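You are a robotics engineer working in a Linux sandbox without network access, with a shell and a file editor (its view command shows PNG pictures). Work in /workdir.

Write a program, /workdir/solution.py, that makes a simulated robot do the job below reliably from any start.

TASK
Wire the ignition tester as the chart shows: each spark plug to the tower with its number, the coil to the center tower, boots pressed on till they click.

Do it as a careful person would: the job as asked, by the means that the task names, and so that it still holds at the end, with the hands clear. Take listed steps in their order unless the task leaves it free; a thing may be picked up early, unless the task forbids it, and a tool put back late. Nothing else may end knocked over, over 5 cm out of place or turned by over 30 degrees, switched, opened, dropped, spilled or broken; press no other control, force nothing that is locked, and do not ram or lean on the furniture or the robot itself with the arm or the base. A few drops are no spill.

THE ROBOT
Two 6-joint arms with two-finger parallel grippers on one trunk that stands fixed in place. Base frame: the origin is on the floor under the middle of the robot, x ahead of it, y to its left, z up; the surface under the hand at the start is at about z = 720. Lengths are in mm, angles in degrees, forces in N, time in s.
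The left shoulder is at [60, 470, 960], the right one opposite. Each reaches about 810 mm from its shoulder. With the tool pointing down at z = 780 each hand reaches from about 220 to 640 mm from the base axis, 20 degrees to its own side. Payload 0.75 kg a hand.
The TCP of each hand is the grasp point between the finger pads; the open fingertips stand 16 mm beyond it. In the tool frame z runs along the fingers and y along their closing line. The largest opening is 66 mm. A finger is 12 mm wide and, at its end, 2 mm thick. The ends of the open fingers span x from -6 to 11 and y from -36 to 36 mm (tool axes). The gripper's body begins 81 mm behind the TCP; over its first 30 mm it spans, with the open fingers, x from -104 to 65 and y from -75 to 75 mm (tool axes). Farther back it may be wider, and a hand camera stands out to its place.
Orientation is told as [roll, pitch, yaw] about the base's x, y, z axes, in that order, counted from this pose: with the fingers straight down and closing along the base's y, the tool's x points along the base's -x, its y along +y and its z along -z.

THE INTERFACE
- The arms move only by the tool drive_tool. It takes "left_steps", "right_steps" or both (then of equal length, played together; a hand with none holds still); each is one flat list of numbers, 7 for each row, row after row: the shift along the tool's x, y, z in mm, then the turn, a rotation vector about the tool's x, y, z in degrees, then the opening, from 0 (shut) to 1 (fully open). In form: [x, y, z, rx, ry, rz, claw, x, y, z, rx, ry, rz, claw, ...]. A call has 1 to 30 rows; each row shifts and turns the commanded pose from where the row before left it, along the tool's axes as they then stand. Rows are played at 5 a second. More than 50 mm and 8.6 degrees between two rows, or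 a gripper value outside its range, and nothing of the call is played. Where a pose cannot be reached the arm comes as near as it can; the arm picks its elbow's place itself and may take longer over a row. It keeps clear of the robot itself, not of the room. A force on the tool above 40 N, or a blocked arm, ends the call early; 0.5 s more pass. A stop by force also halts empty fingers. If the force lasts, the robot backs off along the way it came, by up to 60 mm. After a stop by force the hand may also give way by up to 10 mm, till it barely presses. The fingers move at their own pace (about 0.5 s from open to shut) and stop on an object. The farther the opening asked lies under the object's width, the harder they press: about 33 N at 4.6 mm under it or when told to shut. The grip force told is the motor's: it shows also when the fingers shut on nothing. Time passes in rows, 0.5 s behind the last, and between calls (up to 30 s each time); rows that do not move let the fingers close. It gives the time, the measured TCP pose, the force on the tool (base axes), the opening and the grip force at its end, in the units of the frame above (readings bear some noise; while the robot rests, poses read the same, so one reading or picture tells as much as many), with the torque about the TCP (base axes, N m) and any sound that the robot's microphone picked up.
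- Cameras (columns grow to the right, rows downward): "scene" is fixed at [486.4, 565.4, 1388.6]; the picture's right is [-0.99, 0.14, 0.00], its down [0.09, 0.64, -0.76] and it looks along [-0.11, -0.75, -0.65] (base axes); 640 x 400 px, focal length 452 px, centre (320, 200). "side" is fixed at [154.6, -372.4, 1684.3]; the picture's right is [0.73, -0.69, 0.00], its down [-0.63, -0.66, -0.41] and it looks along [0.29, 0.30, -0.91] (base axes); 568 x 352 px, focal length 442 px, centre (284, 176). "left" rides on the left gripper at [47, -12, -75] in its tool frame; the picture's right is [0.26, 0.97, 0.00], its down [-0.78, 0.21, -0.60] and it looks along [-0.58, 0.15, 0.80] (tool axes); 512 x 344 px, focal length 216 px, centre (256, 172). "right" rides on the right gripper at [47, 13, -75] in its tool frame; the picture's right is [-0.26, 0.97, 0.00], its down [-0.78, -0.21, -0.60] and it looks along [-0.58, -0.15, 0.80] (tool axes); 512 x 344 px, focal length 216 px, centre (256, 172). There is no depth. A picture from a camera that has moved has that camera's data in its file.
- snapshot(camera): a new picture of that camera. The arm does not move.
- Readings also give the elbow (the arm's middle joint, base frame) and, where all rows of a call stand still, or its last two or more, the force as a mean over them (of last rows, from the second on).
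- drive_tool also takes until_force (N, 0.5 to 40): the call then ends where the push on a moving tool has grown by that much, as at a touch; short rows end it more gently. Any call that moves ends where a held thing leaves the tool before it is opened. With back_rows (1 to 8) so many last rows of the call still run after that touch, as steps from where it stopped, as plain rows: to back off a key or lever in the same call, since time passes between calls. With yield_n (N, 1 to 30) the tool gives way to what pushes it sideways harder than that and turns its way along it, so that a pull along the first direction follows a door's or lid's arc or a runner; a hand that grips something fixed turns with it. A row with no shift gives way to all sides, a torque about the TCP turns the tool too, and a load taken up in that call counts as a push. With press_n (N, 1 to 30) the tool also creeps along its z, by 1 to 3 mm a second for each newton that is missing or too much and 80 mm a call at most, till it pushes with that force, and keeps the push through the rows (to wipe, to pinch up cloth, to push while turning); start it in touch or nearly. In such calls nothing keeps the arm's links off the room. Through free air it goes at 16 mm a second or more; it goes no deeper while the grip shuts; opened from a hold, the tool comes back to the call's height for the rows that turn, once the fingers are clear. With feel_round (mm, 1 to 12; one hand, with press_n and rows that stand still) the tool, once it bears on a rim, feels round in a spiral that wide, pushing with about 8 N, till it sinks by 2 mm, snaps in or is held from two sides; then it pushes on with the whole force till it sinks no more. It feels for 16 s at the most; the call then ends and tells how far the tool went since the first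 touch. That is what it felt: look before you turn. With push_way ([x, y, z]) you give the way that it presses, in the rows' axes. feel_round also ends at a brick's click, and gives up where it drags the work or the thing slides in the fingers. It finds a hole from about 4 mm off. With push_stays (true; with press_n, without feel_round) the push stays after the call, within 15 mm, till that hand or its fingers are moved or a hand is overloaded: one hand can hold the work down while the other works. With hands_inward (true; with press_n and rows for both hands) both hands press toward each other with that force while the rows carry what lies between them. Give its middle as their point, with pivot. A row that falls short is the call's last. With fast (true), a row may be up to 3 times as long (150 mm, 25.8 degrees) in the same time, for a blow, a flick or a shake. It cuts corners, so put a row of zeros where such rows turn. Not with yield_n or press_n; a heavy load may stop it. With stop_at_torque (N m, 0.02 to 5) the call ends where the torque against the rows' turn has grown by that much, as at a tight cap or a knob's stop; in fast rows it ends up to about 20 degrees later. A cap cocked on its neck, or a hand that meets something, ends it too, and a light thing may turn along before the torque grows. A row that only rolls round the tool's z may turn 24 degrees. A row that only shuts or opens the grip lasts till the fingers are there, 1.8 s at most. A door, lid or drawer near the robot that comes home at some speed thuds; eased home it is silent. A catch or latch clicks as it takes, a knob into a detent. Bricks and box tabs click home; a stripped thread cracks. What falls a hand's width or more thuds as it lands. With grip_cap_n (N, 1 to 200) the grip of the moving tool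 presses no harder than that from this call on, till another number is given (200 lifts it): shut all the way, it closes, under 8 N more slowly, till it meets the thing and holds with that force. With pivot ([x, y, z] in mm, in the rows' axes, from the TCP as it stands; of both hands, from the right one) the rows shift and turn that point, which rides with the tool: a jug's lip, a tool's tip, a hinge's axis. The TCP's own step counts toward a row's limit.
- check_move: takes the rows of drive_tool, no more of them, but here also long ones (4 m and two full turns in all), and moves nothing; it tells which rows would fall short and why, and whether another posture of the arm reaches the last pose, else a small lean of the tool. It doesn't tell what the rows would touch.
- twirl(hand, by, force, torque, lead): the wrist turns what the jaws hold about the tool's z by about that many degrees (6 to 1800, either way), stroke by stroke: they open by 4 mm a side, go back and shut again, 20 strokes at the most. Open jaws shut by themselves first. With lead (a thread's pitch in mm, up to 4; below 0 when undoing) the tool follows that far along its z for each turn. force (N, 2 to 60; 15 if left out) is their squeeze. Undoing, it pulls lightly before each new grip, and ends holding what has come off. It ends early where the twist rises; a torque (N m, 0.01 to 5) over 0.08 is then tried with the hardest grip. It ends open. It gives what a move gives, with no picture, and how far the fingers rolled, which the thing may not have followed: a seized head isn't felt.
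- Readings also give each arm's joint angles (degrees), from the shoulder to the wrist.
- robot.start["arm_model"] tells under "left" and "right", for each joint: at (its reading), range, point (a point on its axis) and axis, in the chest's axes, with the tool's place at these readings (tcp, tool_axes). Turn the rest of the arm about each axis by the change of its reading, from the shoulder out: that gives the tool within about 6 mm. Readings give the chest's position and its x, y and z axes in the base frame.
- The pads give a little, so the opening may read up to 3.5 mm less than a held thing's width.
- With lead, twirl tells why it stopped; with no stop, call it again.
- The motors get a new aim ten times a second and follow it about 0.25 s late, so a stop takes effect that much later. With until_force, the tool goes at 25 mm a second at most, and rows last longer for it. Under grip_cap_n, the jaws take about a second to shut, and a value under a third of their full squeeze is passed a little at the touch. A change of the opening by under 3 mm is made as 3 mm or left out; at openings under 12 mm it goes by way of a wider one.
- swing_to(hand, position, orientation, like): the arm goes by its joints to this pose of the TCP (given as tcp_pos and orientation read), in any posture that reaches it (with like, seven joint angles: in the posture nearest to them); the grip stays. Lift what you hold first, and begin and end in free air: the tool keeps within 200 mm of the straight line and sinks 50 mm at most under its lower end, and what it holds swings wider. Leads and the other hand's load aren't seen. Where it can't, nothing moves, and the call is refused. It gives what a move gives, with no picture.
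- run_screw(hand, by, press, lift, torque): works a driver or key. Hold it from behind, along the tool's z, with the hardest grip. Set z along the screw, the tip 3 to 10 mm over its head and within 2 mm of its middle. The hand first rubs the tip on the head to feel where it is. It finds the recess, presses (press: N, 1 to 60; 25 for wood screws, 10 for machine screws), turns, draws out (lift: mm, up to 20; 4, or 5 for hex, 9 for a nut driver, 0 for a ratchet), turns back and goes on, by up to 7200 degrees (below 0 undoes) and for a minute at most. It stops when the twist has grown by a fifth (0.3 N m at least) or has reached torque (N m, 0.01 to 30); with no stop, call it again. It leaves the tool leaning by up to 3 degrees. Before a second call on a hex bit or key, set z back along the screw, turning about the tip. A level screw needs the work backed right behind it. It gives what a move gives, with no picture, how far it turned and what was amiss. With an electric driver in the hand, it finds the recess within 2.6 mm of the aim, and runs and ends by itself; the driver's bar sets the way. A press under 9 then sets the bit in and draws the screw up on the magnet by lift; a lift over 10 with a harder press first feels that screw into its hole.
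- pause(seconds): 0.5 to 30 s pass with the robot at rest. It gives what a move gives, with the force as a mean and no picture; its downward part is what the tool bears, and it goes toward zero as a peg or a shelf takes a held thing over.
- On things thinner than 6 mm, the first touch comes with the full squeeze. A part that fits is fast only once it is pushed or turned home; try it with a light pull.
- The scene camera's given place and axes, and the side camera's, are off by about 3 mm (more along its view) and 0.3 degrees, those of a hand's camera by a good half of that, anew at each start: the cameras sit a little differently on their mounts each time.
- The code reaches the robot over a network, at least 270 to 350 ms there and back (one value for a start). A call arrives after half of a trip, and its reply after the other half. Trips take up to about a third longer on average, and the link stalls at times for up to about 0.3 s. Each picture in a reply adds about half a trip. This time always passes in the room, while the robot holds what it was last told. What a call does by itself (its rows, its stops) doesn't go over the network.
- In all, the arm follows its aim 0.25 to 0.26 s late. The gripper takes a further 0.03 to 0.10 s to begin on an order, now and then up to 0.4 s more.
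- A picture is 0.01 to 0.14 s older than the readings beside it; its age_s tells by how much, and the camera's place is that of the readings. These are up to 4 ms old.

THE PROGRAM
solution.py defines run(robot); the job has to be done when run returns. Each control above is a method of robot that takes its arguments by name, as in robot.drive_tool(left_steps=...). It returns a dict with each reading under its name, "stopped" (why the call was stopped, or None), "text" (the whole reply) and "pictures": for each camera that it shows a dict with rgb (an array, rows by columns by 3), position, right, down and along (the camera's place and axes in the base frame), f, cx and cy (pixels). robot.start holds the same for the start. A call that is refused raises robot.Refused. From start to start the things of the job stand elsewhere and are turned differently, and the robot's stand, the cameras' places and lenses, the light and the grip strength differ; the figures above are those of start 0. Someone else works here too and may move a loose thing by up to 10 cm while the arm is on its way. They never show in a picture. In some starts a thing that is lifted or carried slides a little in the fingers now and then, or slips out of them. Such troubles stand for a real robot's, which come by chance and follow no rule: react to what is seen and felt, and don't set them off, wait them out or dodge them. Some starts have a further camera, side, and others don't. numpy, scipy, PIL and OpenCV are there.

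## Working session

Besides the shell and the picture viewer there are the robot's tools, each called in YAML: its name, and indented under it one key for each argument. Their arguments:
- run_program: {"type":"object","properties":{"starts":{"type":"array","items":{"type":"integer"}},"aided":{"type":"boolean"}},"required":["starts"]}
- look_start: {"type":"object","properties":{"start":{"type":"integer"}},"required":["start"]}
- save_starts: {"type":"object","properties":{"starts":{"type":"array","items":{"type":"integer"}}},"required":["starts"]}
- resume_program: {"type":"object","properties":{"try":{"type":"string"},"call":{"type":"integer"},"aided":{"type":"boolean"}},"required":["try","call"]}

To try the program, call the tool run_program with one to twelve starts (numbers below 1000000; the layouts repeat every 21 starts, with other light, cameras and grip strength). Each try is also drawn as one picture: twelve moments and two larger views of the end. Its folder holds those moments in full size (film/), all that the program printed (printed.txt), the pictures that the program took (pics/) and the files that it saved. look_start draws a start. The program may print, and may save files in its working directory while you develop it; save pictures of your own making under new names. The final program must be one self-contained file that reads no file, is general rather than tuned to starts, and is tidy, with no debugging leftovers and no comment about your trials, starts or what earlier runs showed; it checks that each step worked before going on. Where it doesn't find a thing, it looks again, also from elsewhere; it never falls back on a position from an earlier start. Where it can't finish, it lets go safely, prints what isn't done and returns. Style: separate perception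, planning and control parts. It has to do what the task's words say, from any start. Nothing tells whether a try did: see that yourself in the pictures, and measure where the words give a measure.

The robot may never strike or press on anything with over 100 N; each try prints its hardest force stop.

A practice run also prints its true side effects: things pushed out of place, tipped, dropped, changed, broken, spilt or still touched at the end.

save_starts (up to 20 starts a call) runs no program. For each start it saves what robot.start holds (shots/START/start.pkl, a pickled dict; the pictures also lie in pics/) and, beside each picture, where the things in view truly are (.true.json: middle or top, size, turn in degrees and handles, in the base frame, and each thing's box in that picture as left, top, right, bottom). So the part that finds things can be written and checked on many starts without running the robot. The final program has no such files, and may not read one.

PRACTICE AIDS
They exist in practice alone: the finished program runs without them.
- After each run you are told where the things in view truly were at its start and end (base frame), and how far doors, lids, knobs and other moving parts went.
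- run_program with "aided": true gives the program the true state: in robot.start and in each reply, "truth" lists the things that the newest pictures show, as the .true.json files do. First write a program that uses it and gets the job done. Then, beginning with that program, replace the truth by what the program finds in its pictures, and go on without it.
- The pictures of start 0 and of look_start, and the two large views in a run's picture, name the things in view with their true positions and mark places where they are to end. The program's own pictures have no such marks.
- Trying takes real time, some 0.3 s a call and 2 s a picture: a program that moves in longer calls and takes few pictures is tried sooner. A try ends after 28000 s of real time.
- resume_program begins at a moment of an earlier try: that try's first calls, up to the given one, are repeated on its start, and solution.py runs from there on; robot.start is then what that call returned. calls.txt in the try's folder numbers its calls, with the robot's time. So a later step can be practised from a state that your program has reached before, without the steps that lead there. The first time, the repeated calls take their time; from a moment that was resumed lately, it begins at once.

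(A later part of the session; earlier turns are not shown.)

```bash
cd /workdir && cat src/t_task.py src/r_handle.py
```

```text
from r_handle import *  # DEV
import os  # DEV

STEPS = [("plug 3", None), ("tower 3", "plug 3"), ("plug 2", None), ("tower 2", "plug 2"), ("center tower", "coil"),
         ("plug 4", None), ("tower 4", "plug 4"), ("plug 1", None), ("tower 1", "plug 1")]
if os.path.exists("/workdir/dev_steps.txt"): STEPS = eval(open("/workdir/dev_steps.txt").read())  # DEV
VIEWPOINTS = {
    "right": [([-150, -50, 300], [0, 0, 20]), ([-150, -250, 300], [0, 0, 0]), ([-110, -330, 330], [0, -10, 90])],
    "left": [([-190, 120, 300], [0, 0, -20]), ([-230, 280, 300], [0, -25, -30]), ([-110, 260, 310], [0, -10, -90])]}
LEAD_ENDS = [(-140, -300), (-140, 150)]


class Job:
    """Wires the tester one boot at a time, the far towers first: look, choose, take, press on, let go."""

    ROUNDS, LOOKS = 6, 3

    def __init__(self, robot):
        self.rig = Rig(robot)

    def locate_tester(self):
        """Find the tester with the fixed cameras, else with the hands' cameras from several places."""
        rig = self.rig

        def pictures():
            yield from (rig.picture(name) for name in rig.fixed_cameras)
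            for hand in rig.hands:
                hand.follow([hand.parking])
            yield from (rig.picture(name) for name in rig.fixed_cameras)
            for hand in rig.hands:
                sign = np.sign(hand.model.shoulder[1])
                for y, yaw in ((200, -30), (80, -10), (300, -50)):
                    posture = hand.model.nearest(tool_pose([330, sign * y, 1050], [0, -20, sign * yaw]), hand.joints, 5)
                    if posture is not None and hand.follow([posture]):
                        yield rig.picture(hand.side)
                hand.follow([hand.parking])

        best = None, 0.45
        for picture in pictures():
            best = max(best, find_tester(picture), key=lambda found: found[1])
            note("tester", best[1])  # DEV
            if best[1] > 0.6:
                break
        if best[0] is None:
            raise Setback("the tester is not found")
        for hand in rig.hands:
            hand.calibration = Calibration(hand.model, invert(best[0]), hand.told_mount)

    def survey(self, targets=()):
        """Look at the bench from both hands and the fixed cameras, more closely at the targets, and find all leads."""
        rig, views = self.rig, []
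        for hand in sorted(rig.hands, key=lambda hand: hand.is_parked):
            rig.park(rig.other(hand))
            planner, body = rig.planner(hand), Body.bare(hand.WIDEST)
            stances = [cheapest(planner.stance(tool_pose(np.add(position, shift), orientation), body)
                                for shift in ([0, 0, 0], [-40, 0, 10], [-40, 0, 50]))
                       for position, orientation in VIEWPOINTS[hand.side]]
            for stance in stances + [stance for target in targets for stance in planner.glances(target)]:
                if stance and rig.travel(hand, stance.posture, opening=hand.WIDEST):
                    picture = hand.look()
                    if picture.placed or views and stance not in stances and hand.calibration.views >= 6:
                        solids = [part.placed(picture.tool) for part in finger_parts(hand.width)]
                        views.append(View(picture, rig.landmarks() + solids + rig.other(hand).solids()))
            rig.park(hand)
        if len(views) < 3:
            self.locate_tester()
            raise Setback("the hands' cameras did not see the tester where it was")
        arms = [part for hand in rig.hands for part in hand.solids()]
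        for name in rig.fixed_cameras:
            picture = rig.picture(name)
            if place_fixed_camera(picture, rig.hands[0].calibration.origin(), rig.landmarks(), arms):
                views.append(View(picture, rig.landmarks() + arms))
        rig.loose = Survey(views, list(rig.seated.values())).boots
        A = list(rig.seated.values()) + rig.loose  # DEV
        for k, b in enumerate(A): note("  boot", k, b.post or "", b.colour[0], b.middle.round(), b.way * 10, b.score, "mate", A.index(b.mate) if b.mate else "-", b.margin, b.support)  # DEV
        keep("survey", dict(views=[dict(rgb=v.picture.rgb.astype(np.uint8), f=v.picture.focal, c=v.picture.centre, camera=v.camera, horizon=v.horizon.astype(np.float16)) for v in views], boots=A, cal=[h.calibration for h in rig.hands], joints=[h.joints for h in rig.hands]))  # DEV

    def find_plan(self, strategy):
        """Survey the bench and choose what to do; look again from other sides while the boot is in doubt."""
        targets, rig = [], self.rig
        for looks in range(1, self.LOOKS + 1):
            self.survey(targets)
            boots = strategy.candidates()
            plan = strategy.choose() if any(boot.score > 0.7 or looks > 1 for boot in boots) else None
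            if plan:
                note("plan", strategy.post, plan.hand.side, plan.boot.middle.round(), plan.kind, plan.cost, plan.landing.landed.middle if hasattr(plan, "landing") else "", plan.grasp.point)  # DEV
                return plan
            note("LOOK AGAIN", strategy.post, len(boots))  # DEV
            targets = [rig.seated[strategy.anchor].path[-1]] if strategy.anchor else []
            targets = targets + LEAD_ENDS if looks > 1 or not targets else targets
        print(f"{strategy.post}: the boot for it is " + ("out of reach" if boots else "not found"))

    def connect(self, post, anchor):
        """Seat one boot on the post; anchor is the post that holds the other end of its lead, if any."""
        strategy = Strategy(self.rig, post, anchor)
        handling = Handling(self.rig, strategy)
        for _ in range(self.ROUNDS):
            try:
                plan = self.find_plan(strategy)
                if plan is None:
                    break
                handling.carry_out(plan)
            except (Setback, self.rig.robot.Refused) as setback:
                print(f"{post}: {setback}")
                note("SETBACK", post, setback)  # DEV
                handling.recover()
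            if post in self.rig.seated:
                break

    def run(self):
        """Returns what is not done."""
        rig = self.rig
        self.locate_tester()
        for post, anchor in STEPS * 2:
            if post not in rig.seated and (anchor is None or anchor in rig.seated):
                self.connect(post, anchor)
        for hand in rig.hands:
            rig.park(hand)
        return ([f"no boot on {post}" for post, _ in STEPS if post not in rig.seated]
                + [f"no click from {post}" for post in rig.unheard])


def run(robot):
    try:
        faults = Job(robot).run()
    except Setback as setback:
        faults = [str(setback)]
    print("Not done: " + ", ".join(faults) if faults else "Done: all nine boots clicked home.")
from q_press import *  # DEV


class Handling:
    """Carries out what a strategy has chosen."""

    def __init__(self, rig, strategy):
        self.rig, self.strategy = rig, strategy

    def carry_out(self, plan):
        hand = plan.hand
        self.take(hand, plan.boot, plan.grasp)
        if not hand.glide(shifted(hand.tool, EZ * 45)) and not hand.fell_short and abs(hand.force[2]) > 15:
            raise Setback("the lead does not come up")
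        if hand.width < plan.grasp.thickness - 4:
            raise Setback("the lead slipped out of the fingers")
        if plan.kind == "halt":
            self.lay_down(hand, plan.landing)
            self.strategy.detours += 1
        elif plan.kind == "both hands":
            self.seat(self.hand_over(hand))
        else:
            self.trail(hand)
            self.seat(hand)

    def take(self, hand, boot, grasp, sure=False):
        """Close the fingers on a boot or its cable. Unless its place is sure, a boot must be seen there."""
        sure = sure or self.strategy.missed(hand, grasp) > 0
        self.strategy.misses.append((hand, grasp.point))
        hand.grip(grasp.opening)
        if not self.rig.travel(hand, grasp.posture, wanted=boot):
            raise Setback("the way to the boot is blocked")
        if grasp.thickness > 2 * CABLE_RADIUS:
            grasp = self.look_closer(hand, boot, grasp, sure)
        for back in (18, 7, 0, 0):
            step = difference(hand.tool, shifted(grasp.tool, -grasp.side * back))
            if (back or norm(step[:3]) > 1.2) and not hand.step(step):
                raise Setback("the fingers met something")
            note("  down", difference(hand.tool, grasp.tool), hand.force)  # DEV
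        hand.grip(0)
        note("width", hand.width)  # DEV
        if not grasp.thickness - 4 < hand.width < grasp.thickness + 1.5:
            raise Setback(f"the fingers closed to {hand.width:.0f} mm")
        hand.boot, hand.grasp = boot, grasp
        hand.held = hold_of(grasp) if grasp.from_mouth < 2 * BOOT_LENGTH else None

    def look_closer(self, hand, boot, grasp, sure):
        """The grasp, corrected by a picture from near."""
        picture = hand.look()
        spread = np.array([4, 4, 2, 2, 6] if boot.lying else [4, 4, 4, 6, 6])
        frame, quality = fit_boot(picture, invert(hand.tool) @ boot_frame(boot.mouth, boot.way), spread, hand.width)
        frame = hand.tool @ frame
        note("closer", quality, frame[:3, 3] - boot.mouth, angle_between(-frame[:3, 2], boot.way))  # DEV
        if quality < (0.5 if sure else 0.42) or angle_between(-frame[:3, 2], boot.way) > 25:
            if sure:
                return grasp
            raise Setback("the boot is not where it was")
        boot.place(frame[:3, 3], -frame[:3, 2])
        better = self.rig.planner(hand, wanted=boot).grasp_tool(
            boot.mouth - GRIP_FROM_MOUTH * boot.way, grasp.sign * boot.way, grasp.side, grasp.lean, grasp.skew,
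            grasp.opening, grasp.thickness)
        if better is None:
            raise Setback("the boot lies too deep for the fingers")
        better.sign = grasp.sign
        return better

    def hand_over(self, giver):
        """Hold the boot out by its cable, and return the hand that has taken it."""
        rig, boot, taker = self.rig, giver.boot, self.rig.other(giver)

        def plan_taking():
            boot.hang(giver.tool @ giver.held)
            planner = rig.planner(taker, wanted=boot).beside(arm_spheres(giver.calibration, giver.joints, giver.width))
            return planner.transfer(boot, self.strategy.seatings[taker])

        for _ in range(3):
            meeting = self.strategy.meeting(giver, giver.held, boot)
            if meeting is None or not rig.travel(giver, meeting.posture) or giver.width < 2:
                break
            taking = plan_taking()
            note("meeting", meeting.cost, boot.middle, boot.way * 10, taking and taking.cost)  # DEV
            taking = taking and self.sight_offer(giver, taking.grasp) and plan_taking()
            if taking and taking.cost < meeting.cost + 5:
                self.take(taker, boot, taking.grasp, sure=True)
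                self.let_go(giver, [-50 * giver.tool[:3, 2]])
                rig.park(giver)
                return taker
            rig.park(taker)
        raise Setback("the boot cannot be passed to the other hand")

    def sight_offer(self, giver, grasp):
        """The taker looks, from farther off than for its grasp, how the boot hangs from the giver's fingers."""
        taker = self.rig.other(giver)
        posture = taker.calibration.posture(shifted(grasp.tool, -grasp.side * (STANDOFF + 20)), grasp.posture)
        if not self.rig.travel(taker, grasp.posture if posture is None else posture, 50.0, giver.boot):
            return False
        picture, to_taker = taker.look(), invert(taker.tool) @ giver.tool
        across = invert(taker.tool)[:3, :3] @ grasp.side
        turns = [across * swing + EY * tilt for swing in (0, -10, 10, -20, 20) for tilt in (0, -15, 15)]
        frame, quality = search_boot(picture, to_taker @ giver.held, np.array([6, 5, 5, 7, 7]), taker.width,
                                     giver.grasp.from_mouth, turns[1:])
        note("offer", quality, *(invert(giver.held) @ invert(to_taker) @ frame)[:3, 2:].T)  # DEV
        if quality > 0.5:
            giver.held = invert(to_taker) @ frame
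        return quality > 0.5

    def trail(self, hand):
        """Go the way that leaves the lead's free end on the open table."""
        boot, post = hand.boot, self.strategy.post
        planner = self.rig.planner(hand, carried=boot)
        seating = planner.seating(hand.held, post)
        for detour in detours(boot, post) if seating and boot.mate and not boot.mate.post else ():
            if norm(detour.via - POST_TIPS[post]) < 1:
                break
            hover = planner.hover(hand.held, detour.via, seating.posture)
            if hover and hover.cost < 6:
                note("detour", detour.via, detour.cost, hover.cost, trailed(boot.mate.middle, [boot.middle, detour.via, POST_TIPS[post]]))  # DEV
                self.rig.travel(hand, hover.posture)
                break

    def seat(self, hand):
        """Carry the held boot to the post, press it on and let go."""
        rig, post, boot = self.rig, self.strategy.post, hand.boot
        for attempt in range(3):
            before = hand.held
            seating = rig.planner(hand, carried=boot).seating(hand.held, post)
            if seating is None or not rig.travel(hand, seating.posture):
                raise Setback(f"the way to {post} is blocked")
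            note("seating", seating.heading, seating.cost, hand.joints)  # DEV
            if not measure_hold(hand, 0.5 - 0.1 * attempt):
                if attempt == 2:
                    raise Setback("the boot is not seen in the fingers")
                hand.glide(shifted(hand.tool, EZ * 20 - 25 * bearing(seating.heading + 50 * attempt)))
                measure_hold(hand)
            elif norm(before[:3, 3] - hand.held[:3, 3]) < 7 and angle_between(before[:3, 2], hand.held[:3, 2]) < 6:
                break
        press = Press(hand, post, seating.heading)
        try:
            press.run()
        finally:
            if press.clicked or press.entered:
                rig.record(boot, post, press.clicked)
                self.let_go(hand, [-45 * hand.tool[:3, 2], -60 * bearing(seating.heading)])

    def let_go(self, hand, away):
        """Open the fingers and draw them off."""
        hand.boot = hand.grasp = hand.held = None
        if not hand.grip(max(hand.width + 11, 22)) or hand.width < 20:
            hand.grip(hand.opening)
        for shift in away:
            if not hand.glide(shifted(hand.tool, shift)):
                break

    def lay_down(self, hand, landing):
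        above = hand.calibration.posture(shifted(landing.tool, EZ * 40), landing.posture)
        if not self.rig.travel(hand, landing.posture if above is None else above):
            raise Setback("the way to a free place is blocked")
        hand.glide(landing.tool)
        self.let_go(hand, [-30 * hand.tool[:3, 2] + 30 * EZ])

    def recover(self):
        """Empty the hands. A lead goes back to where it was taken, or to another free place."""
        for hand in sorted(self.rig.hands, key=lambda hand: hand.boot is not None):
            if hand.boot is not None and hand.width > 4 and hand.tool[2, 3] > 45 and not self.is_on_post(hand):
                planner, others = self.rig.planner(hand, hand.boot), [b for b in self.rig.loose if b is not hand.boot]
                back = planner.stance(shifted(hand.grasp.tool, 8 * EZ), Body.bare(hand.grasp.opening), 1.0)
                landings = [back] * bool(back and hand.grasp.point[2] < 50 and hand.grasp.point[0] < -85)
                for landing in (landings + planner.landings(hand.grasp, hand.boot, others))[:3]:
                    with contextlib.suppress(Setback):
                        self.lay_down(hand, landing)
                        break
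            if hand.opening < hand.WIDEST and not hand.is_parked:
                self.let_go(hand, [-30 * hand.tool[:3, 2] + 15 * EZ])
            self.rig.park(hand)

    @staticmethod
    def is_on_post(hand):
        return hand.held is not None and any(
            norm(apply(hand.tool, hand.held[:3, 3]) - tip + EZ * 14) < 13 for tip in POST_TIPS.values())
```

```bash
cd /workdir && cat src/p_control.py src/q_press.py
```

```text
from n_strategy import *  # DEV


class Setback(Exception):
    """A step did not work; the job goes on from a new look."""


class Hand:
    """Drives one arm. Tool poses and forces are in the bench frame.

    While the hand holds a lead it knows the boot, the grasp, and (held) the boot's frame in the tool frame.
    """

    STIFFNESS = np.array([1.0, 3.7, 4.2, 0.85, 2.3, 0.6])
    PLAY = np.array([0.38, 1.4, 0.75, 0.45, 0.42, 0.3]) / 2
    WIDEST = 66.0

    def __init__(self, rig, side):
        self.rig, self.side = rig, side
        self.model = ArmModel(rig.robot.start, side)
        self.aim = self.told_tool
        self.told_mount = invert(self.aim) @ rig.picture(side).told
        self.calibration = Calibration(self.model, np.eye(4), self.told_mount)
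        self.opening, self.slack = self.width, np.zeros(6)
        self.boot = self.grasp = self.held = None
        self.fell_short = False
        parking = tool_pose([300, 0.8 * self.model.shoulder[1], 1060], [0, 0, 0])
        self.parking = min(self.model.inverse(parking), key=lambda q: abs(q[3]))

    def reading(self, name):
        return self.rig.readings[f"{self.side}_{name}"]

    @property
    def width(self):
        return self.reading("grip_width")

    @property
    def told_tool(self):
        return tool_pose(self.reading("tcp_pos"), self.reading("orientation"))

    @property
    def joints(self):
        """The joint readings, sharpened by the reading of the tool's pose."""
        joints = np.array(self.reading("joint angles"))[self.model.REAL_JOINTS]
        weights = 1 / np.array([0.4] * 3 + [0.06] * 3)
        rows = self.model.jacobian(joints) * weights[:, None]
        misfit = difference(self.model.forward(joints), self.told_tool) * weights
        return joints + np.linalg.solve(rows.T @ rows + np.eye(6) / 0.05 ** 2, rows.T @ misfit)

    @property
    def tool(self):
        return self.calibration.tool(self.joints)

    @property
    def force(self):
        told = self.rig.readings.get(f"{self.side}_mean force", self.reading("force"))
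        return self.calibration.origin()[:3, :3] @ told

    @property
    def is_parked(self):
        return np.abs(self.joints - self.parking)[:3].max() < 5

    @property
    def aimed_joints(self):
        found = self.model.nearest(self.aim, self.joints, -5)
        return self.joints if found is None else found

    def play(self, aims):
        """Send commanded poses (base frame) as rows. False if the arm was stopped or fell short."""
        for first in range(0, len(aims), 30):
            rows = []
            for aim in aims[first:first + 30]:
                step, self.aim = invert(self.aim) @ aim, aim
                rows += [*step[:3, 3], *turn_vector(step[:3, :3]), min(1.0, self.opening / self.WIDEST)]
            reply = self.rig.robot.drive_tool(**{f"{self.side}_steps": [float(v) for v in rows]})
            self.rig.readings = reply
            self.rig.listen(reply)
            extra = [l for l in reply["text"].split("\n") if not l.startswith(("t:", "left_", "right_", "chest", "stops so far", self.side + " joints allow"))]  # DEV
            sys.modules["devlog"].T[0] = reply["t"]  # DEV
            if extra: note("   !", extra)  # DEV
            self.fell_short = "short by" in reply["text"] and "measured one" not in reply["text"]
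            if self.fell_short or "measured one" in reply["text"]:
                self.aim, self.slack = self.told_tool, np.zeros(6)
                return False
        return True

    def follow(self, postures, pace=1.0):
        """Move through the postures on straight lines in joint space."""
        aims, last, before = [], self.aimed_joints, self.joints
        for posture in postures:
            count = max(1, int(np.ceil(np.abs(posture - last).max() / (11 * pace))))
            while True:
                leg = [aims[-1] if aims else self.aim]
                leg += [self.model.forward(last + (posture - last) * k / count) for k in range(1, count + 1)]
                steps = np.array([difference(a, b) for a, b in zip(leg, leg[1:])])
                if norm(steps[:, :3]).max() < 40 * pace and norm(steps[:, 3:]).max() < 8 * pace or count > 200:
                    break
                count += 1
            aims, before, last = aims + leg[1:], last, posture
        done = self.play(aims + aims[-1:])
        if done:
            self.slack = np.clip(self.slack + (last - before), -self.PLAY, self.PLAY)
        return done

    def step(self, step, push=np.zeros(3), free=True, rows=2, pace=30.0, and_back=False):
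        """Move the tool by a small step and add a force to its push, for good or only for a moment.

        In free air each joint's command first crosses what is left of its friction band.
        """
        to_base, joints = self.calibration.origin()[:3, :3].T, self.joints
        jacobian, weights = self.model.jacobian(joints), np.array([1, 1, 1, 2, 2, 2.0])
        weighted = jacobian * weights[:, None]
        wish = np.r_[to_base @ step[:3], to_base @ step[3:]] * weights
        change = np.linalg.solve(weighted.T @ weighted + 0.02 * np.eye(6), weighted.T @ wish)
        if free:
            matters = np.clip(np.abs(change) * norm(weighted.T) / 0.3, 0, 1)
            change += (np.sign(change) * self.PLAY - self.slack) * 0.8 * matters
        load = np.degrees(jacobian[:3].T @ (to_base @ push)) / 1000 / self.STIFFNESS
        aimed = self.aimed_joints
        count = int(np.ceil(max(norm((jacobian @ (change + load))[:3]) / pace, np.abs(change + load).max() / 4, 1e-3)))
        aims = [self.model.forward(aimed + (change + load) * k / count) for k in range(1, count + 1)]
        done = self.play(aims + aims[-1:] * (rows - 1) + [self.aim] * 2 * and_back)
        if done:
            self.slack = np.clip(self.slack + change - (self.joints - joints), -self.PLAY, self.PLAY)
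        return done

    def grip(self, opening):
        self.opening = opening
        return self.play([self.aim] * 3)

    def look(self):
        """A picture of the hand's camera, placed on the bench."""
        picture = self.rig.picture(self.side)
        blinds = finger_parts(self.width)
        if self.held is not None:
            blinds += [part.placed(self.held) for part in lathe((0, 0), [(-3, 12), (55, 12)], "screen")]
        self.calibration.observe(picture, self.joints, self.rig.landmarks(), blinds)
        picture.mount = self.calibration.mount()
        picture.tool = picture.camera @ invert(picture.mount)
        note("look", self.side, picture.placed, picture.fit.quality, picture.fit.count, picture.fit.x @ picture.fit.x)  # DEV
        return picture

    def glide(self, tool):
        """Go to a near pose on a straight line."""
        start = self.tool
        step = difference(start, tool)
        count = int(max(norm(step[:3]) / 30, norm(step[3:]) / 10)) + 1
        postures = [self.joints]
        for k in range(1, count + 1):
            postures.append(self.calibration.posture(nudged(start, step * k / count), postures[-1], 2.0))
            if postures[-1] is None or np.abs(postures[-1] - postures[-2]).max() > 70:
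                postures.pop()
                break
        sag = np.clip(self.aimed_joints - postures[0] - self.slack, -1.5, 1.5)
        done = len(postures) > 1 and self.follow([q + sag for q in postures[1:]], 0.6)
        return done and len(postures) > count

    def spheres(self):
        """The arm, and the boot that it holds, as an obstacle for the other one."""
        spheres = [arm_spheres(self.calibration, self.joints, self.width)]
        if self.held is not None:
            spheres.append(beads(*apply(self.tool @ self.held, [6 * EZ, BOOT_LENGTH * EZ]), BOOT_RADIUS))
        return np.vstack(spheres)

    def solids(self):
        """The arm as it hides things from other cameras."""
        tool, (shoulder, elbow, wrist) = self.calibration.skeleton(self.joints)
        hand = [part.placed(tool) for part in finger_parts(self.width) + wrist_parts()]
        return hand + [rod(shoulder, elbow, 70), rod(elbow, wrist, 45)]


class Rig:
    """The robot with its last readings and what it knows of the boots; moves the arms by planned paths."""

    def __init__(self, robot):
        self.robot, self.readings, self.clicks = robot, robot.start, 0
        self.fixed_cameras = [name for name in ("scene", "side") if name in robot.start["pictures"]]
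        self.seated, self.loose, self.unheard = {"coil": seated_boot("coil", "blue")}, [], []
        self.tester = tester_parts()
        self.hands = [Hand(self, "right"), Hand(self, "left")]

    def listen(self, reply):
        heard = [line for line in reply["text"].split("\n") if line.startswith("heard")]
        self.clicks += sum("snap" in line or "click" in line for line in heard)

    def picture(self, camera):
        reply = self.robot.snapshot(camera=camera)
        self.listen(reply)
        if "heard" in reply["text"]: note("   ! snapshot", reply["text"])  # DEV
        return Picture(reply["pictures"][camera])

    def landmarks(self):
        boots = [boot for boot in self.seated.values() if boot.post != "coil"]
        return self.tester + [part for boot in boots for part in boot_parts(boot_frame(boot.mouth, boot.way))]

    def record(self, boot, post, clicked):
        """Note that the boot now sits on the post; where its lead runs is not known till the next survey."""
        self.seated[post] = seated_boot(post, boot.colour)
        self.unheard += [post] * (not clicked)
        self.loose = [other for other in self.loose if other not in (boot, boot.mate)]
        if boot.mate and boot.mate.post:
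            self.seated[boot.mate.post] = seated_boot(boot.mate.post, boot.colour)

    def other(self, hand):
        return self.hands[1 - self.hands.index(hand)]

    def planner(self, hand, carried=None, wanted=None):
        boots = list(self.seated.values()) + self.loose
        obstacles = Obstacles(hand.calibration.origin(), boots, self.other(hand).spheres(), carried, wanted)
        return Planner(hand.calibration, obstacles, hand.joints)

    def travel(self, hand, posture, opening=None, wanted=None):
        """Go to the posture. False if there is no path or the arm met something."""
        body, boot = Body(max(hand.width, opening or 0), hand.held), hand.boot
        for _ in range(3):
            postures = self.planner(hand, boot, wanted).path(posture, body, boot)
            if postures is None:
                continue
            hand.opening = hand.opening if opening is None else opening
            if not hand.follow(postures, 0.7 if boot else 1.0) and not hand.fell_short:
                return False
            if np.abs(hand.joints - posture).max() < (2.5 if hand.fell_short else 25):
                return True
        return False

    def park(self, hand):
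        """Take the hand out of the way; where it is hemmed in, first draw it back along its fingers."""
        for escape in ([0, 0, 0], [0, 0, 40], [-50, 0, 0], [-30, 0, 60]):
            if hand.is_parked:
                break
            if any(escape):
                hand.glide(shifted(hand.tool, escape - 25 * hand.tool[:3, 2]))
            self.travel(hand, hand.parking, opening=hand.WIDEST if escape[0] == 0 else None)
from p_control import *  # DEV


def measure_hold(hand, least_quality=0.5):
    """Find how the held boot sits in the fingers now. False if it is not seen there."""
    if not -4 < hand.width - 2 * BOOT_RADIUS < 2.5:
        raise Setback("the boot is not in the fingers")
    picture, spread = hand.look(), np.array([4, 1, 3, 6, 1.5])
    gripped, turns = apply(invert(hand.held), 8 * EZ)[2], np.outer([14, -14, 28, -28], EY)
    frame, quality = search_boot(picture, hand.held, spread, hand.width, gripped, turns)
    if quality < 0.55:
        wider = fit_boot(picture, hand.held, 2.5 * spread, hand.width)
        frame, quality = wider if wider[1] > quality + 0.1 else (frame, quality)
    note("hold", frame[:3, 3], angle_between(-frame[:3, 2], EZ), quality)  # DEV
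    if quality > least_quality:
        hand.held = frame
    return quality > least_quality


class Press:
    """Presses the held boot onto a post until it clicks, starting about 30 mm over the tip."""

    ENTERED, HARDEST = 10.0, 34.0

    def __init__(self, hand, post, heading):
        self.hand, self.tip, self.heading = hand, POST_TIPS[post], heading
        self.radial = unit((self.tip - hand.calibration.skeleton(hand.joints)[1][0]) * [1, 1, 0])
        self.across = np.cross(EZ, self.radial)
        self.drag, self.load = np.zeros(3), np.zeros(3)
        self.clicks_before, self.entered = hand.rig.clicks, False

    @property
    def clicked(self):
        return self.hand.rig.clicks > self.clicks_before

    @property
    def mouth(self):
        """Where the mouth is, from the tip."""
        return apply(self.hand.tool, self.hand.held[:3, 3]) - self.tip

    @property
    def astray(self):
        return norm(self.mouth[:2]) > 6.5

    def error(self, height, aside=0.0):
        return difference(self.hand.tool, seat_pose(self.hand.held, self.tip + aside, self.heading, height))

    def run(self):
        """Afterwards the boot has clicked, or at least sits deep on the post."""
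        for attempt, ahead in enumerate((0, 0, 2.5, -2.5)):
            aside = ahead * bearing(self.heading)
            self.line_up(aside)
            self.entered = self.enter(17.0 + 2 * attempt, aside)
            if self.entered:
                break
            self.draw_off()
        else:
            raise Setback("the boot does not go onto the post")
        self.drive_home()
        for _ in range(2):
            if not self.clicked and self.grip_anew():
                self.drive_home()

    def move_to(self, height, aside=0.0):
        step, sideways = self.error(height, aside), (self.mouth - aside) @ self.across
        if abs(sideways) < 0.8:
            step[:3] += self.across * sideways
        done = self.hand.step(step)
        note("  al", self.mouth, self.error(self.mouth[2])[3:], self.hand.force)  # DEV
        if not done:
            raise Setback("the arm was stopped over the post")

    def line_up(self, aside):
        """Come down to just over the tip, measuring boot and post in one picture on the way."""
        self.move_to(22)
        self.move_to(13)
        self.drag = self.hand.force * [1, 1, 0]
        measure_hold(self.hand)
        for height in (9, 5.5, 2.5, 1.5, 1.5):
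            self.move_to(height, aside)
            mouth = self.mouth - aside
            if mouth[2] < 4 and abs(mouth @ self.radial) < 0.9 and abs(mouth @ self.across) < 1.4:
                break

    def bear(self, advance, extra, sway=0.0):
        """A step in touch: sink, push harder, and give way to what presses from the side.

        The joints' friction shows as a side force; deep on the post less of it is allowed for.
        """
        allowed = np.clip(0.3 * self.drag, -3, 3) if self.entered else np.clip(0.6 * self.drag, -8, 8)
        push = 0.55 * (self.hand.force * [1, 1, 0] - allowed) - EZ * extra + sway
        tilt = self.error(self.mouth[2])[3:]
        upright = 0.6 * tilt * (not self.entered or norm(tilt[:2]) > 1.5)
        done = self.hand.step(np.r_[-EZ * advance, upright], push, free=False, rows=3)
        self.load = self.load + push if done else np.zeros(3)
        note("  pr", self.mouth, tilt, self.hand.force, self.load)  # DEV
        return done

    def enter(self, limit, aside):
        """Ease the mouth over the tip. False if it catches on the tip or slides past the post."""
        self.hand.step(self.error(-7, aside) * [0.7, 0.7, 1, 0.7, 0.7, 0.7], pace=3)
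        gain, stalls, self.load = 3.0, 0, np.zeros(3)
        for _ in range(14):
            height, force = self.mouth[2], self.hand.force[2]
            if self.clicked or height < -self.ENTERED:
                return self.clicked or not self.astray
            stalls += force > limit - 3 and gain < 0.8
            extra = min(0.0 if gain > 1.5 else 3.0, limit - force)
            sway = self.radial * 5.0 * (-1) ** stalls * (stalls > 0)
            if stalls > 2 or self.hand.width < 12 or not self.bear(min(3.0, 1.1 * max(gain, 0.3)), extra, sway):
                break
            gain = height - self.mouth[2]
        return False

    def drive_home(self):
        """Push harder step by step; at the limit rock the boot and give it short shoves."""
        hand, gain, stalls = self.hand, 2.0, 0
        for _ in range(30):
            height, force = self.mouth[2], hand.force[2]
            stalls += force > self.HARDEST - 3 and gain < 0.8
            if self.clicked or stalls > 7 or height < -SEATED_DEPTH - 5 or hand.width < 12:
                break
            if stalls in (3, 5, 7):
                stalls += 1
                if not hand.step(np.zeros(6), -EZ * (4 + 2 * stalls), free=False, and_back=True):
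                    self.load = np.zeros(3)
                note("  shove", self.mouth, hand.force)  # DEV
            else:
                sway = (self.radial + 0.5 * self.across) * 4.0 * (-1) ** stalls * (force > self.HARDEST - 3)
                extra = min(0.0 if gain > 1.5 else 3.5, self.HARDEST - force)
                stalls += not self.bear(min(2.5, 1.1 * max(gain, 0.2)), extra, sway)
            gain = height - self.mouth[2]
        if self.clicked and hand.force[2] < 26 and self.mouth[2] > 0.7 - SEATED_DEPTH:
            self.bear(1.5, 1.0)
        self.unload()

    def unload(self):
        self.hand.step(np.zeros(6), -self.load, free=False)
        self.load = np.zeros(3)

    def grip_anew(self):
        """Take the boot, which stands on the post, a little higher up. False if that does not work."""
        hand, depth = self.hand, 17.0
        if hand.width > 14 and measure_hold(hand):
            self.entered = not self.astray
            depth = -self.mouth[2]
        if not self.entered:
            raise Setback("the boot is beside the post")
        lean = np.clip(angle_between(hand.held[:3, 2], -EZ), 45, 70)
        hand.grip(30)
        hand.held = nominal_hold(lean, 6.0, 36.0)
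        for _ in range(3):
            hand.step(self.error(-depth))
        hand.grip(0)
        if hand.width < 12:
            self.entered = False
            raise Setback("the boot did not stay on the post")
        return hand.width > 14 and measure_hold(hand)

    def draw_off(self):
        """Take a boot that has not gone on off the post again."""
        self.unload()
        self.drag = -self.drag
        for _ in range(14):
            if self.mouth[2] > 0 or self.hand.force[2] < -28 or not self.bear(-4.0, -1.5):
                break
        if self.mouth[2] < -3:
            raise Setback("the boot is stuck on the post")
        self.hand.step(np.r_[EZ * (30 - self.mouth[2]), 0, 0, 0], -self.load)
        measure_hold(self.hand)
```

```bash
cd /workdir && cat src/m_plan.py
```

```text
from e_survey import *  # DEV
from l_calib import *  # DEV

SEATED_DEPTH = 23.0
GRIP_FROM_MOUTH = 32.0
STANDOFF = 32.0
ARCH_SPANS = (230.0, 280.0, 330.0)
NO_SPHERES = np.zeros((0, 4))
RANDOM = np.random.default_rng(0)


def grasp_pose(point, way, side, lean, beyond):
    """The tool that takes a rod at the point from the given side, with its camera toward the rod's way.

    The fingers lean away from that way by the angle lean, and the rod lies some mm beyond the TCP.
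    """
    cos, sin = bearing(lean)[:2]
    x, z = sin * way - cos * side, cos * way + sin * side
    return pose(np.stack([x, np.cross(z, x), z], 1), point - beyond * side)


def nominal_hold(lean, beyond=7.0, from_mouth=GRIP_FROM_MOUTH, sign=1):
    """A boot's frame in the tool frame after a grasp as planned, with the camera toward the mouth or (-1) away."""
    return invert(grasp_pose(EZ * from_mouth, -sign * EZ, EX, lean, beyond)) @ boot_frame(np.zeros(3), -EZ)


def hold_of(grasp):
    return nominal_hold(grasp.lean, grasp.beyond, grasp.from_mouth, grasp.sign)


def seat_pose(held, tip, heading, height, back=0.0):
    """The tool that holds the boot upright, its mouth at the height over the tip, pointing along the heading."""
    way, ahead = -held[:3, 2], bearing(heading)
    side = unit(np.cross(way, EY))
    axes = np.stack([-EZ, np.cross(ahead, -EZ), ahead], 1) @ np.stack([way, np.cross(side, way), side])
    return pose(axes, tip + EZ * height - ahead * back - axes @ held[:3, 3])


def seated_boot(post, colour):
    """A boot on its post, with the stub of cable that rises from it."""
    mouth = COIL_MOUTH if post == "coil" else POST_TIPS[post] - EZ * SEATED_DEPTH
    boot = Boot(mouth, -EZ, colour, post=post)
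    boot.path = boot.tail + np.outer(np.arange(0, 70, 8), EZ)
    return boot


def bad_footing(post_place, end):
    """How awkwardly a free end may come to rest, as its lead arches from a post toward it and springs in or out."""
    x, y = (post_place[:2] + np.outer(ARCH_SPANS, unit(np.subtract(end, post_place)[:2]))).T
    off_table = np.maximum(TABLE_EDGE + 30 - x, 0) + np.maximum(-400 - y, 0)
    by_tester = np.clip(x + 105, 0, 100) * np.where(np.abs(y + 20) < 60, 1.0, 0.4)
    return np.mean(0.25 * off_table + 0.1 * by_tester)


def trailed(end, way_points):
    """Where a lead's free end is dragged as the other one is raised from the first point and goes by the rest.

    Turning the raised boot twists the lead, which swings it a little toward the tester.
    """
    end, way_points = end[:2], np.array(way_points)[:, :2]
    for leg, (start, goal) in enumerate(zip(way_points, way_points[1:])):
        lengths = np.linspace(ARCH_SPANS[-1] if leg else norm(start - end), ARCH_SPANS[-1], 8)
        for held, length in zip(np.linspace(start, goal, 8), lengths):
            end = held + unit(end - held) * min(norm(end - held), length)
    arch = np.r_[end - way_points[-1], 0]
    return np.r_[way_points[-1], 0] + turn(-10 * np.sign(arch[1]) * EZ) @ arch


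def detours(boot, post):
    """Points by which a loose lead's boot may go to the post, costed by where its other end will stay."""
    tip = POST_TIPS[post]
    vias = [tip + [x, y, 0] for x in range(0, -211, -30) for y in (0, -40, -80)]
    costs = [bad_footing(tip, trailed(boot.mate.middle, [boot.middle, via, tip])) for via in vias]
    return sorted((Choice(cost + 0.004 * norm(via - tip) + 0.3 * (via != tip).any(), via=via)
                   for cost, via in zip(costs, vias)), key=lambda detour: detour.cost)


def beads(start, end, radius):
    """Spheres (x, y, z, radius) along a line."""
    count = int(norm(np.subtract(end, start)) / (0.8 * radius)) + 2
    return np.c_[np.linspace(start, end, count), [radius] * count]


def arm_spheres(calibration, joints, opening):
    """Spheres that cover an arm and its gripper."""
    tool, (shoulder, elbow, wrist) = calibration.skeleton(joints)
    share = np.linspace(0, 1, 8)[:, None] ** 1.4
    hand = [(1 - share) * [4, side * (opening / 2 + 1), 11, 7] + share * [1, side * (opening / 2 + 18), -58, 30]
            for side in (-1, 1)]
    hand = np.vstack(hand + [beads((0, -58, -87), (0, 58, -87), 30), [[43, 0, -79, 34]],
                             beads((-7, 0, -120), (-7, 0, -190), 44), beads((-55, 0, -112), (-92, 0, -112), 36)])
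    hand = np.c_[apply(tool, hand[:, :3]), hand[:, 3] + 5]
    return np.vstack([beads(shoulder, elbow, 75), beads(elbow, wrist, 55), hand])


class Body:
    """The gripper, and the boot in it, in the tool frame."""

    def __init__(self, opening, held=None, tips=True):
        fingers = finger_parts(opening) + pad_parts(opening)
        parts = wrist_parts() + [part for part in fingers if tips or part.corners[:, 2].max() < 0]
        if held is not None:
            parts.append(rod(held[:3, 3], apply(held, EZ * BOOT_LENGTH), BOOT_RADIUS))
        self.normals = np.vstack([part.normals for part in parts])
        self.offsets = np.concatenate([part.offsets for part in parts])
        self.firsts = np.cumsum([0] + [len(part.normals) for part in parts[:-1]])
        skin = np.vstack([np.linspace(*part.corners[edge], int(norm(np.subtract(*part.corners[edge])) / 28) + 2)
                          for part in parts for edge in part.edges])
        self.skin = skin[np.unique(np.round(skin / 4), axis=0, return_index=True)[1]]

    @staticmethod
    @functools.lru_cache(maxsize=None)
    def bare(opening, tips=True):
        return Body(opening, tips=tips)

    def distance(self, points):
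        return np.maximum.reduceat(points @ self.normals.T - self.offsets, self.firsts, axis=-1).min(-1)


class Obstacles:
    """What an arm must keep clear of, and the leads, which it should disturb little."""

    LIMB_RADIUS = 38.0

    def __init__(self, origin, boots, other_arm, carried=None, wanted=None):
        self.to_base, self.other_arm = invert(origin), other_arm
        pins, soft = [], [np.zeros((0, 5))]
        for name, tip in POST_TIPS.items():
            pins += [beads(tip - EZ * 20, tip - EZ * 4, 5), beads(tip - EZ * 36, tip - EZ * 28, 8)]
        weighted = lambda spheres, weight: np.c_[spheres, np.broadcast_to(weight, len(spheres))]
        for k, boot in enumerate(boots):
            spheres = beads(boot.mouth - 6 * boot.way, boot.tail + 14 * boot.way, BOOT_RADIUS)
            if boot.post:
                pins += [spheres, beads(boot.tail + 7 * boot.way, boot.tail + 3 * boot.way, 6.5)]
            elif boot is not carried and boot is not wanted:
                soft.append(weighted(spheres, 1.5))
            lead = (boot, boot.mate)
            if boot.mate not in boots[:k] and (carried is None or carried not in lead):
                own = wanted is not None and wanted in lead
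                soft.append(weighted(np.c_[boot.path, [CABLE_RADIUS] * len(boot.path)], 0.4 if own else 1.0))
        self.pins, self.soft = np.vstack(pins), np.vstack(soft)

    def solid_distance(self, points):
        """Distance to the table, the tester's bulk, the robot's platform and the zones of other things."""
        x, y, z = np.moveaxis(points, -1, 0)
        most = lambda *values: np.max(np.broadcast_arrays(*values), 0)
        slab = lambda xs, ys, top: most(xs[0] - x, x - xs[1], ys[0] - y, y - ys[1], z - top)
        drum = lambda centre, radius, top: most(np.hypot(x - centre[0], y - centre[1]) - radius, z - top)
        in_base = apply(self.to_base, points)
        return np.min([most(z, TABLE_EDGE - 12 - x), slab((-55, 70), (-334, 205), PLATE_TOP), slab((-31, 15), (-306, -102), 41),
                       drum((0, 0), 59, 108), drum(COIL_MOUTH, 28, 119), drum((55, -65), 30, 92),
                       most(85 + 0.3 * z - x, z - 320), most(y + 440, z - 185, -140 - x),
                       most(400 - y, z - 35, -140 - x), most(505 - y, z - 230, -140 - x),
                       most(in_base[..., 0] - 165, in_base[..., 2] - 836)], 0)

    def check(self, body, tools, limbs, margin):
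        """For each posture the least clearance of hard things, and how far it gets within the margin of leads."""
        axes, places = tools[:, :3, :3], tools[:, None, :3, 3]
        forearm = limbs[:, 2:] + np.linspace(0, 1, 7)[:, None] * (limbs[:, 1:2] - limbs[:, 2:])
        hard = np.minimum(self.solid_distance(body.skin @ axes.transpose(0, 2, 1) + places).min(1),
                          self.solid_distance(forearm).min(1) - self.LIMB_RADIUS)

        def gaps(spheres):
            local = (spheres[:, :3] - places) @ axes
            result = np.maximum(np.abs(local - [-26, 0, -90]) - [90, 76, 112], 0).max(-1) - spheres[:, 3]
            near = result < 30
            result[near] = body.distance(local[near]) - np.broadcast_to(spheres[:, 3], near.shape)[near]
            apart = np.sum(forearm ** 2, -1)[..., None] - 2 * forearm @ spheres[:, :3].T
            apart = np.sqrt(np.maximum(apart.min(1) + np.sum(spheres[:, :3] ** 2, 1), 0))
            return np.minimum(result, apart - spheres[:, 3] - self.LIMB_RADIUS)

        soft = np.maximum(np.reshape(margin, (-1, 1)) - gaps(self.soft), 0) @ self.soft[:, 4]
        return np.minimum(hard, gaps(np.vstack([self.pins, self.other_arm])).min(1)), soft

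    def in_jaws(self, tool, opening):
        """How much of other leads would be pinched as well."""
        local = apply(invert(tool), self.soft[:, :3])
        within = np.all(np.abs(local - [1, 0, -2]) < np.add([7, opening / 2, 18], self.soft[:, 3:4] - 1), 1)
        return np.sum(within & (self.soft[:, 4] >= 1))


class Choice:
    """A planned action and its cost."""

    def __init__(self, cost, **details):
        self.cost = cost
        self.__dict__.update(details)


def cheapest(choices):
    return min((choice for choice in choices if choice is not None), key=lambda choice: choice.cost, default=None)


class Planner:
    """Plans grasps, seatings and paths for one arm."""

    JOINT_ROOM = 5.0
    CLEARANCE = 24.0
    LEASH = 345.0
    LEANS = (48, 54, 60, 66)

    def __init__(self, calibration, obstacles, joints):
        self.calibration, self.obstacles, self.joints = calibration, obstacles, joints

    def beside(self, other_arm):
        """The same planner with the other arm elsewhere."""
        obstacles = copy.copy(self.obstacles)
        obstacles.other_arm = other_arm
        return Planner(self.calibration, obstacles, self.joints)

    def _chains(self, tools):
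        """The runs of postures that go through these poses without a flip of the wrist."""
        for first in self.calibration.postures(tools[0], self.JOINT_ROOM):
            chain = [first]
            for tool in tools[1:]:
                posture = self.calibration.posture(tool, chain[-1], self.JOINT_ROOM)
                if posture is None or np.abs(posture - chain[-1]).max() > 50:
                    break
                chain.append(posture)
            else:
                yield np.array(chain)

    def _judge(self, tools, body, margin):
        """The best run of postures through the poses: its strain as the cost, its clearances, its touch on leads."""
        options = []
        for chain in self._chains(tools):
            placed, limbs = self.calibration.skeleton(chain)
            span, bend = norm(limbs[:, 2] - limbs[:, 0]).max(), np.abs(chain[:, 4]).min()
            if span < 600:
                strain = 0.2 * max(0, span - 570) + 0.08 * max(0, 35 - bend) + 0.3 * max(0, 10 - bend)
                strain += 0.004 * np.abs(chain[0] - self.joints)[3:].sum()
                options.append(Choice(strain, chain=chain, placed=placed, limbs=limbs))
        best = cheapest(options)
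        if best is not None:
            best.hard, best.soft = self.obstacles.check(body, best.placed, best.limbs, margin)
        return best

    def seating(self, held, post):
        """The best heading from which to press the held boot onto the post."""
        tip, body, options = POST_TIPS[post], Body.bare(25.0), []
        reach = tip - apply(self.calibration.origin(), self.calibration.model.shoulder)
        for heading in np.degrees(np.arctan2(reach[1], reach[0])) + np.arange(-96, 97, 6):
            tools = [seat_pose(held, tip, heading, height) for height in (30, 0, -SEATED_DEPTH - 1)]
            found = self._judge(tools + [tools[-1] @ pose(position=-40 * EZ)], body, 6.0)
            if found is not None and found.hard.min() > 0.5:
                cost = found.cost + 0.8 * max(0, 8 - found.hard.min()) + 0.015 * found.soft.sum()
                options.append(Choice(cost, heading=heading, posture=found.chain[0]))
        return cheapest(options)

    def seatings(self, post):
        """The seating for each lean of the fingers; it costs more if a little more lean would spoil it."""
        found = {lean: self.seating(nominal_hold(lean), post) for lean in (*self.LEANS, self.LEANS[-1] + 6)}
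        return {lean: 0.7 * found[lean].cost + 0.3 * (found[lean + 6].cost if found[lean + 6] else 15)
                for lean in self.LEANS if found[lean]}

    def grasp_tool(self, point, way, side, lean, skew, opening, thickness):
        """A grasp that goes as deep as the ground allows, or None if that is too shallow."""
        side = unit(side - way * (side @ way))
        way = turn(side * skew) @ way
        pads = np.vstack([part.corners for part in pad_parts(opening)])
        beyond = np.arange(6.0, 16.1 - thickness / 4, 0.5)
        places = apply(grasp_pose(point, way, side, lean, 0), pads) - beyond[:, None, None] * side
        beyond = beyond[self.obstacles.solid_distance(places).min(1) > 0.3]
        if len(beyond):
            cost = 0.8 * max(0, beyond[0] - 17.5 + thickness / 2) + 0.1 * abs(skew)
            return Choice(cost, tool=grasp_pose(point, way, side, lean, beyond[0]), point=point, way=way, side=side,
                          lean=lean, skew=skew, opening=opening, thickness=thickness, beyond=beyond[0],
                          sign=1, from_mouth=GRIP_FROM_MOUTH)

    def grasp(self, point, way, lean, thickness=2 * BOOT_RADIUS):
        """The best way to take a boot or a cable at this point."""
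        if point[2] < 19 and point[0] > TABLE_EDGE:
            turns = [(roll, skew) for roll in (0, -5, 5, -10, 10) for skew in (0, -14, 14)]
        else:
            turns = [(roll, 0) for roll in range(-180, 180, 12)]
        best, down = None, unit(np.cross(way, np.cross(-EZ + 0.01 * EX, way)))
        for spare, penalty in ((14, 0.0), (8, 1.2), (22, 1.5)):
            body, trunk = Body.bare(thickness + spare), Body.bare(thickness + spare, False)
            for roll, skew in turns if best is None or best.cost > penalty else ():
                plan = self.grasp_tool(point, way, turn(way * roll) @ down, lean, skew, thickness + spare, thickness)
                if plan is None or best is not None and plan.cost + penalty > best.cost:
                    continue
                found = self._judge([shifted(plan.tool, -plan.side * back) for back in (STANDOFF, 14, 0)], body, 2.0)
                if found is None or found.hard.min() < 0 or found.hard[:2].min() < 3:
                    continue
                room = self.obstacles.check(trunk, found.placed, found.limbs, 0.0)[0].min()
                plan.cost += penalty + 0.5 * found.cost + 0.6 * max(0, 10 - room) + 0.12 * found.soft.sum()
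                plan.cost += 5 * self.obstacles.in_jaws(plan.tool, plan.opening)
                plan.posture = found.chain[0]
                best = cheapest([best, plan])
        return best

    def transfer(self, boot, seatings):
        """The best grasp of the boot for one of the seatings, with both costs, or None."""
        best = None
        for lean in sorted(seatings, key=seatings.get):
            if best is None or best.cost > seatings[lean] + 0.5:
                grasp = self.grasp(boot.mouth - GRIP_FROM_MOUTH * boot.way, boot.way, lean)
                best = cheapest([best, grasp and Choice(grasp.cost + seatings[lean], grasp=grasp)])
        return best

    def handle(self, boot, steps, sign):
        """The best grasp some steps along the lead (none: on the boot), the camera toward the mouth or away."""
        if steps == 0:
            point, way, thickness = boot.mouth - GRIP_FROM_MOUTH * boot.way, boot.way, 2 * BOOT_RADIUS
        else:
            point, way = boot.path[steps - 1:steps + 2].mean(0), unit(boot.path[steps - 2] - boot.path[steps + 2])
            thickness = 2 * CABLE_RADIUS
            if point[2] < 9 and abs(way[2]) < 0.2 and point[0] > TABLE_EDGE:
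                point[2], way = CABLE_RADIUS, unit(way * [1, 1, 0])
        grasp = cheapest(self.grasp(point, sign * way, lean, thickness) for lean in (60, 85))
        if grasp:
            grasp.sign, grasp.from_mouth = sign, BOOT_LENGTH + steps * Survey.STRIDE if steps else GRIP_FROM_MOUTH
            grasp.cost += 0.035 * (grasp.from_mouth - GRIP_FROM_MOUTH)
        return grasp

    def offers(self, held, anchor, count=700):
        """Poses in front of the tester in which a boot can be held out to the other hand, the best first."""
        body, found = Body(2 * CABLE_RADIUS, held), []
        now = self.calibration.tool(self.joints)
        for rotation in Rotation.random(count, random_state=RANDOM).as_matrix():
            rotation = rotation if rotation[2, 2] > 0 else rotation @ turn(EX * 180)
            frame = pose(rotation, RANDOM.uniform([-240, -160, 70], [-100, 220, 220]))
            tool, shown = frame @ invert(held), Boot(frame[:3, 3], -frame[:3, 2], anchor.colour)
            toward = anchor.tail + 80 * EZ - shown.tail
            if norm(tool[:3, 3] - anchor.tail) > self.LEASH - 50 or shown.way @ unit(toward) > 0.1:
                continue
            judged = self._judge([tool, tool @ pose(position=-50 * EZ)], body, 10.0)
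            if judged is not None and judged.hard[0] > self.CLEARANCE and judged.hard[1] > 0:
                cost = judged.cost + 0.05 * judged.soft[0] + 1.5 * (1 + shown.way @ unit(toward))
                cost += 0.006 * norm(turn_vector(tool[:3, :3] @ now[:3, :3].T))
                found.append(Choice(0.5 * cost, posture=judged.chain[0], shown=shown))
        return sorted(found, key=lambda offer: offer.cost)

    def landings(self, grasp, boot, others, count=260):
        """Places in front of the tester where the boot can be laid down with this grasp, the best first."""
        mate, found = boot.mate, []
        for _ in range(count):
            target = RANDOM.uniform([-180, -380, BOOT_RADIUS], [-105, 200, BOOT_RADIUS])
            away = target - (mate.middle if mate else boot.middle - 400 * boot.way)
            flat = turn(EZ * RANDOM.normal(0, 15)) @ unit(away * [1, 1, 0])
            way = unit(flat - EZ * RANDOM.uniform(0, 0.7 if mate and mate.post else 0.2))
            side = turn(way * RANDOM.uniform(-55, 55)) @ unit(np.cross(way, np.cross(-EZ, way)))
            point = target - way * (grasp.from_mouth - BOOT_LENGTH / 2) + EZ * (14 - 26 * way[2])
            tool = grasp_pose(point, grasp.sign * way, side, grasp.lean, grasp.beyond)
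            low, high = (230, 300) if mate and mate.post else (420, 700)
            cost = 0.05 * max(0, low - norm(away)) + 0.2 * max(0, norm(away) - high)
            cost += 0.012 * norm(turn_vector(tool[:3, :3] @ grasp.tool[:3, :3].T)) + 0.004 * norm(target - boot.middle)
            cost += bad_footing(mate.middle, target) if mate and mate.post else 0
            cost += sum(0.1 * max(0, 70 - norm(other.middle - target)) for other in others + [boot])
            cost += 0.15 * max(0, 25 - norm(self.obstacles.soft[:, :3] - target).min(initial=25))
            stance = self.stance(tool, Body.bare(grasp.opening), 3.0)
            if stance:
                landed = Boot(target + flat * BOOT_LENGTH / 2, flat, boot.colour)
                found.append(Choice(cost + 0.5 * stance.cost, tool=tool, posture=stance.posture, landed=landed))
        return sorted(found, key=lambda landing: landing.cost)

    def hover(self, held, place, near):
        """A posture, not far from the given one, in which the held boot is upright over the place."""
        body, tools = Body.bare(25.0), [seat_pose(held, place, heading, 30) for heading in range(-180, 180, 15)]
        stances = filter(None, (self.stance(tool, body) for tool in tools))
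        return cheapest(Choice(stance.cost + 0.015 * np.abs(stance.posture - near).sum(), posture=stance.posture)
                        for stance in stances)

    def glances(self, target):
        """Up to three postures in which the camera looks at the target from different sides."""
        body, chosen = Body.bare(66.0), []
        options = [(self.stance(tool_pose(np.r_[target[:2], 0] + EZ * height - 110 * bearing(yaw), [0, -15, yaw]), body), yaw)
                   for yaw in range(-180, 180, 30) for height in (210, 290)]
        for stance, yaw in sorted((option for option in options if option[0]), key=lambda option: option[0].cost):
            if len(chosen) < 3 and all(bearing(yaw) @ bearing(other) < 0.6 for _, other in chosen):
                chosen.append((stance, yaw))
        return [stance for stance, _ in sorted(chosen, key=lambda option: option[1])]

    def stance(self, tool, body, clearance=15.0):
        """The posture for a pose in free air, if there is room for it."""
        found = self._judge([tool], body, 8.0)
        if found is not None and found.hard[0] > clearance:
            return Choice(found.cost + 0.1 * found.soft[0], tool=tool, posture=found.chain[0])

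    @staticmethod
    def _course(nodes):
        """The nodes with two more wherever the wrist goes through straight: there it does nothing but bend."""
        course = [nodes[0]]
        for a, b in zip(nodes, nodes[1:]):
            if a[4] * b[4] < 0:
                straight = a + (b - a) * a[4] / (a[4] - b[4])
                course += [np.r_[straight[:4], np.clip(end[4], -11, 13), straight[5]] for end in (a, b)]
            course.append(b)
        return course

    def _path_cost(self, nodes, body, boot):
        course = self._course(nodes)
        legs = [np.linspace(a, b, int(np.max(np.abs(b - a) / [2.2, 2.2, 2.2, 6, 5, 7])) + 2)[1:]
                for a, b in zip(course, course[1:])]
        tools, limbs = self.calibration.skeleton(np.vstack([nodes[0]] + legs))
        strides = np.r_[0, norm(np.diff(tools[:, :3, 3], axis=0)) + 60 * norm(np.diff(tools[:, :3, 1], axis=0))]
        gone = np.cumsum(strides)
        left = gone[-1] - gone
        hard, soft = self.obstacles.check(body, tools, limbs, np.minimum(14, 2 + 0.2 * np.minimum(gone, left)))
        wanted = np.minimum(self.CLEARANCE, np.minimum(hard[0] + 0.3 * gone, hard[-1] + 0.3 * left) - 2)
        short = np.maximum(wanted - hard, 0)
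        clear = np.all(hard > np.minimum(0.4 * wanted, wanted - 2))
        if boot and boot.mate and boot.mate.post:
            leash = norm(tools[:, :3, 3] - boot.mate.tail)
            over = np.maximum(leash - max(self.LEASH, leash[0] + 8, leash[-1] + 8), 0)
            short, clear = short + over, clear and over.max() < 20
        elif boot:
            short += 0.015 * np.maximum(tools[:, 2, 3] - tools[[0, -1], 2, 3].max() - 15, 0)
        trouble = (0.02 * short + 0.003 * soft) @ strides + (0 if clear else 200)
        trouble += sum(0.1 * max(0, 12 - abs(via[4])) for via in nodes[1:-1])
        return Choice(trouble + 0.004 * gone[-1], trouble=trouble, clear=clear, nodes=nodes)

    def path(self, goal, body, boot=None):
        """Postures from the present one to the goal, or None.

        A held boot stays within reach of its seated mate, or so low that a loose one is not lifted off the table.
        """
        start, model = self.joints, self.calibration.model
        best = self._path_cost([start, goal], body, boot)
        for attempt in range(220):
            if best.trouble < 0.3 + 0.01 * attempt or best.clear and attempt >= 110:
                break
            if attempt % 3 < 2 or len(best.nodes) == 2 or attempt < 24:
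                lift = RANDOM.uniform([-130, -60, -10], [10, 60, 170]) * RANDOM.uniform(0.3, 1.2)
                shares = RANDOM.uniform([0, 0.7], [0.3, 1]) if attempt % 2 else RANDOM.uniform(0, 1, 1)
                mixed = [start + (goal - start) * share for share in shares]
                vias = [self.calibration.posture(shifted(self.calibration.tool(q), lift + RANDOM.normal(0, 20, 3)),
                                                 q, self.JOINT_ROOM) for q in mixed]
            else:
                vias = [q + RANDOM.normal(0, [3, 4, 5, 8, 8, 10]) for q in best.nodes[1:-1]]
            if all(q is not None and model.room(q) > self.JOINT_ROOM for q in vias):
                best = cheapest([best, self._path_cost([start, *vias, goal], body, boot)])
        note("path", attempt, round(best.trouble, 1), best.clear, *[q.round().astype(int).tolist() for q in best.nodes])  # DEV
        return self._course(best.nodes)[1:] if best.clear else None
```

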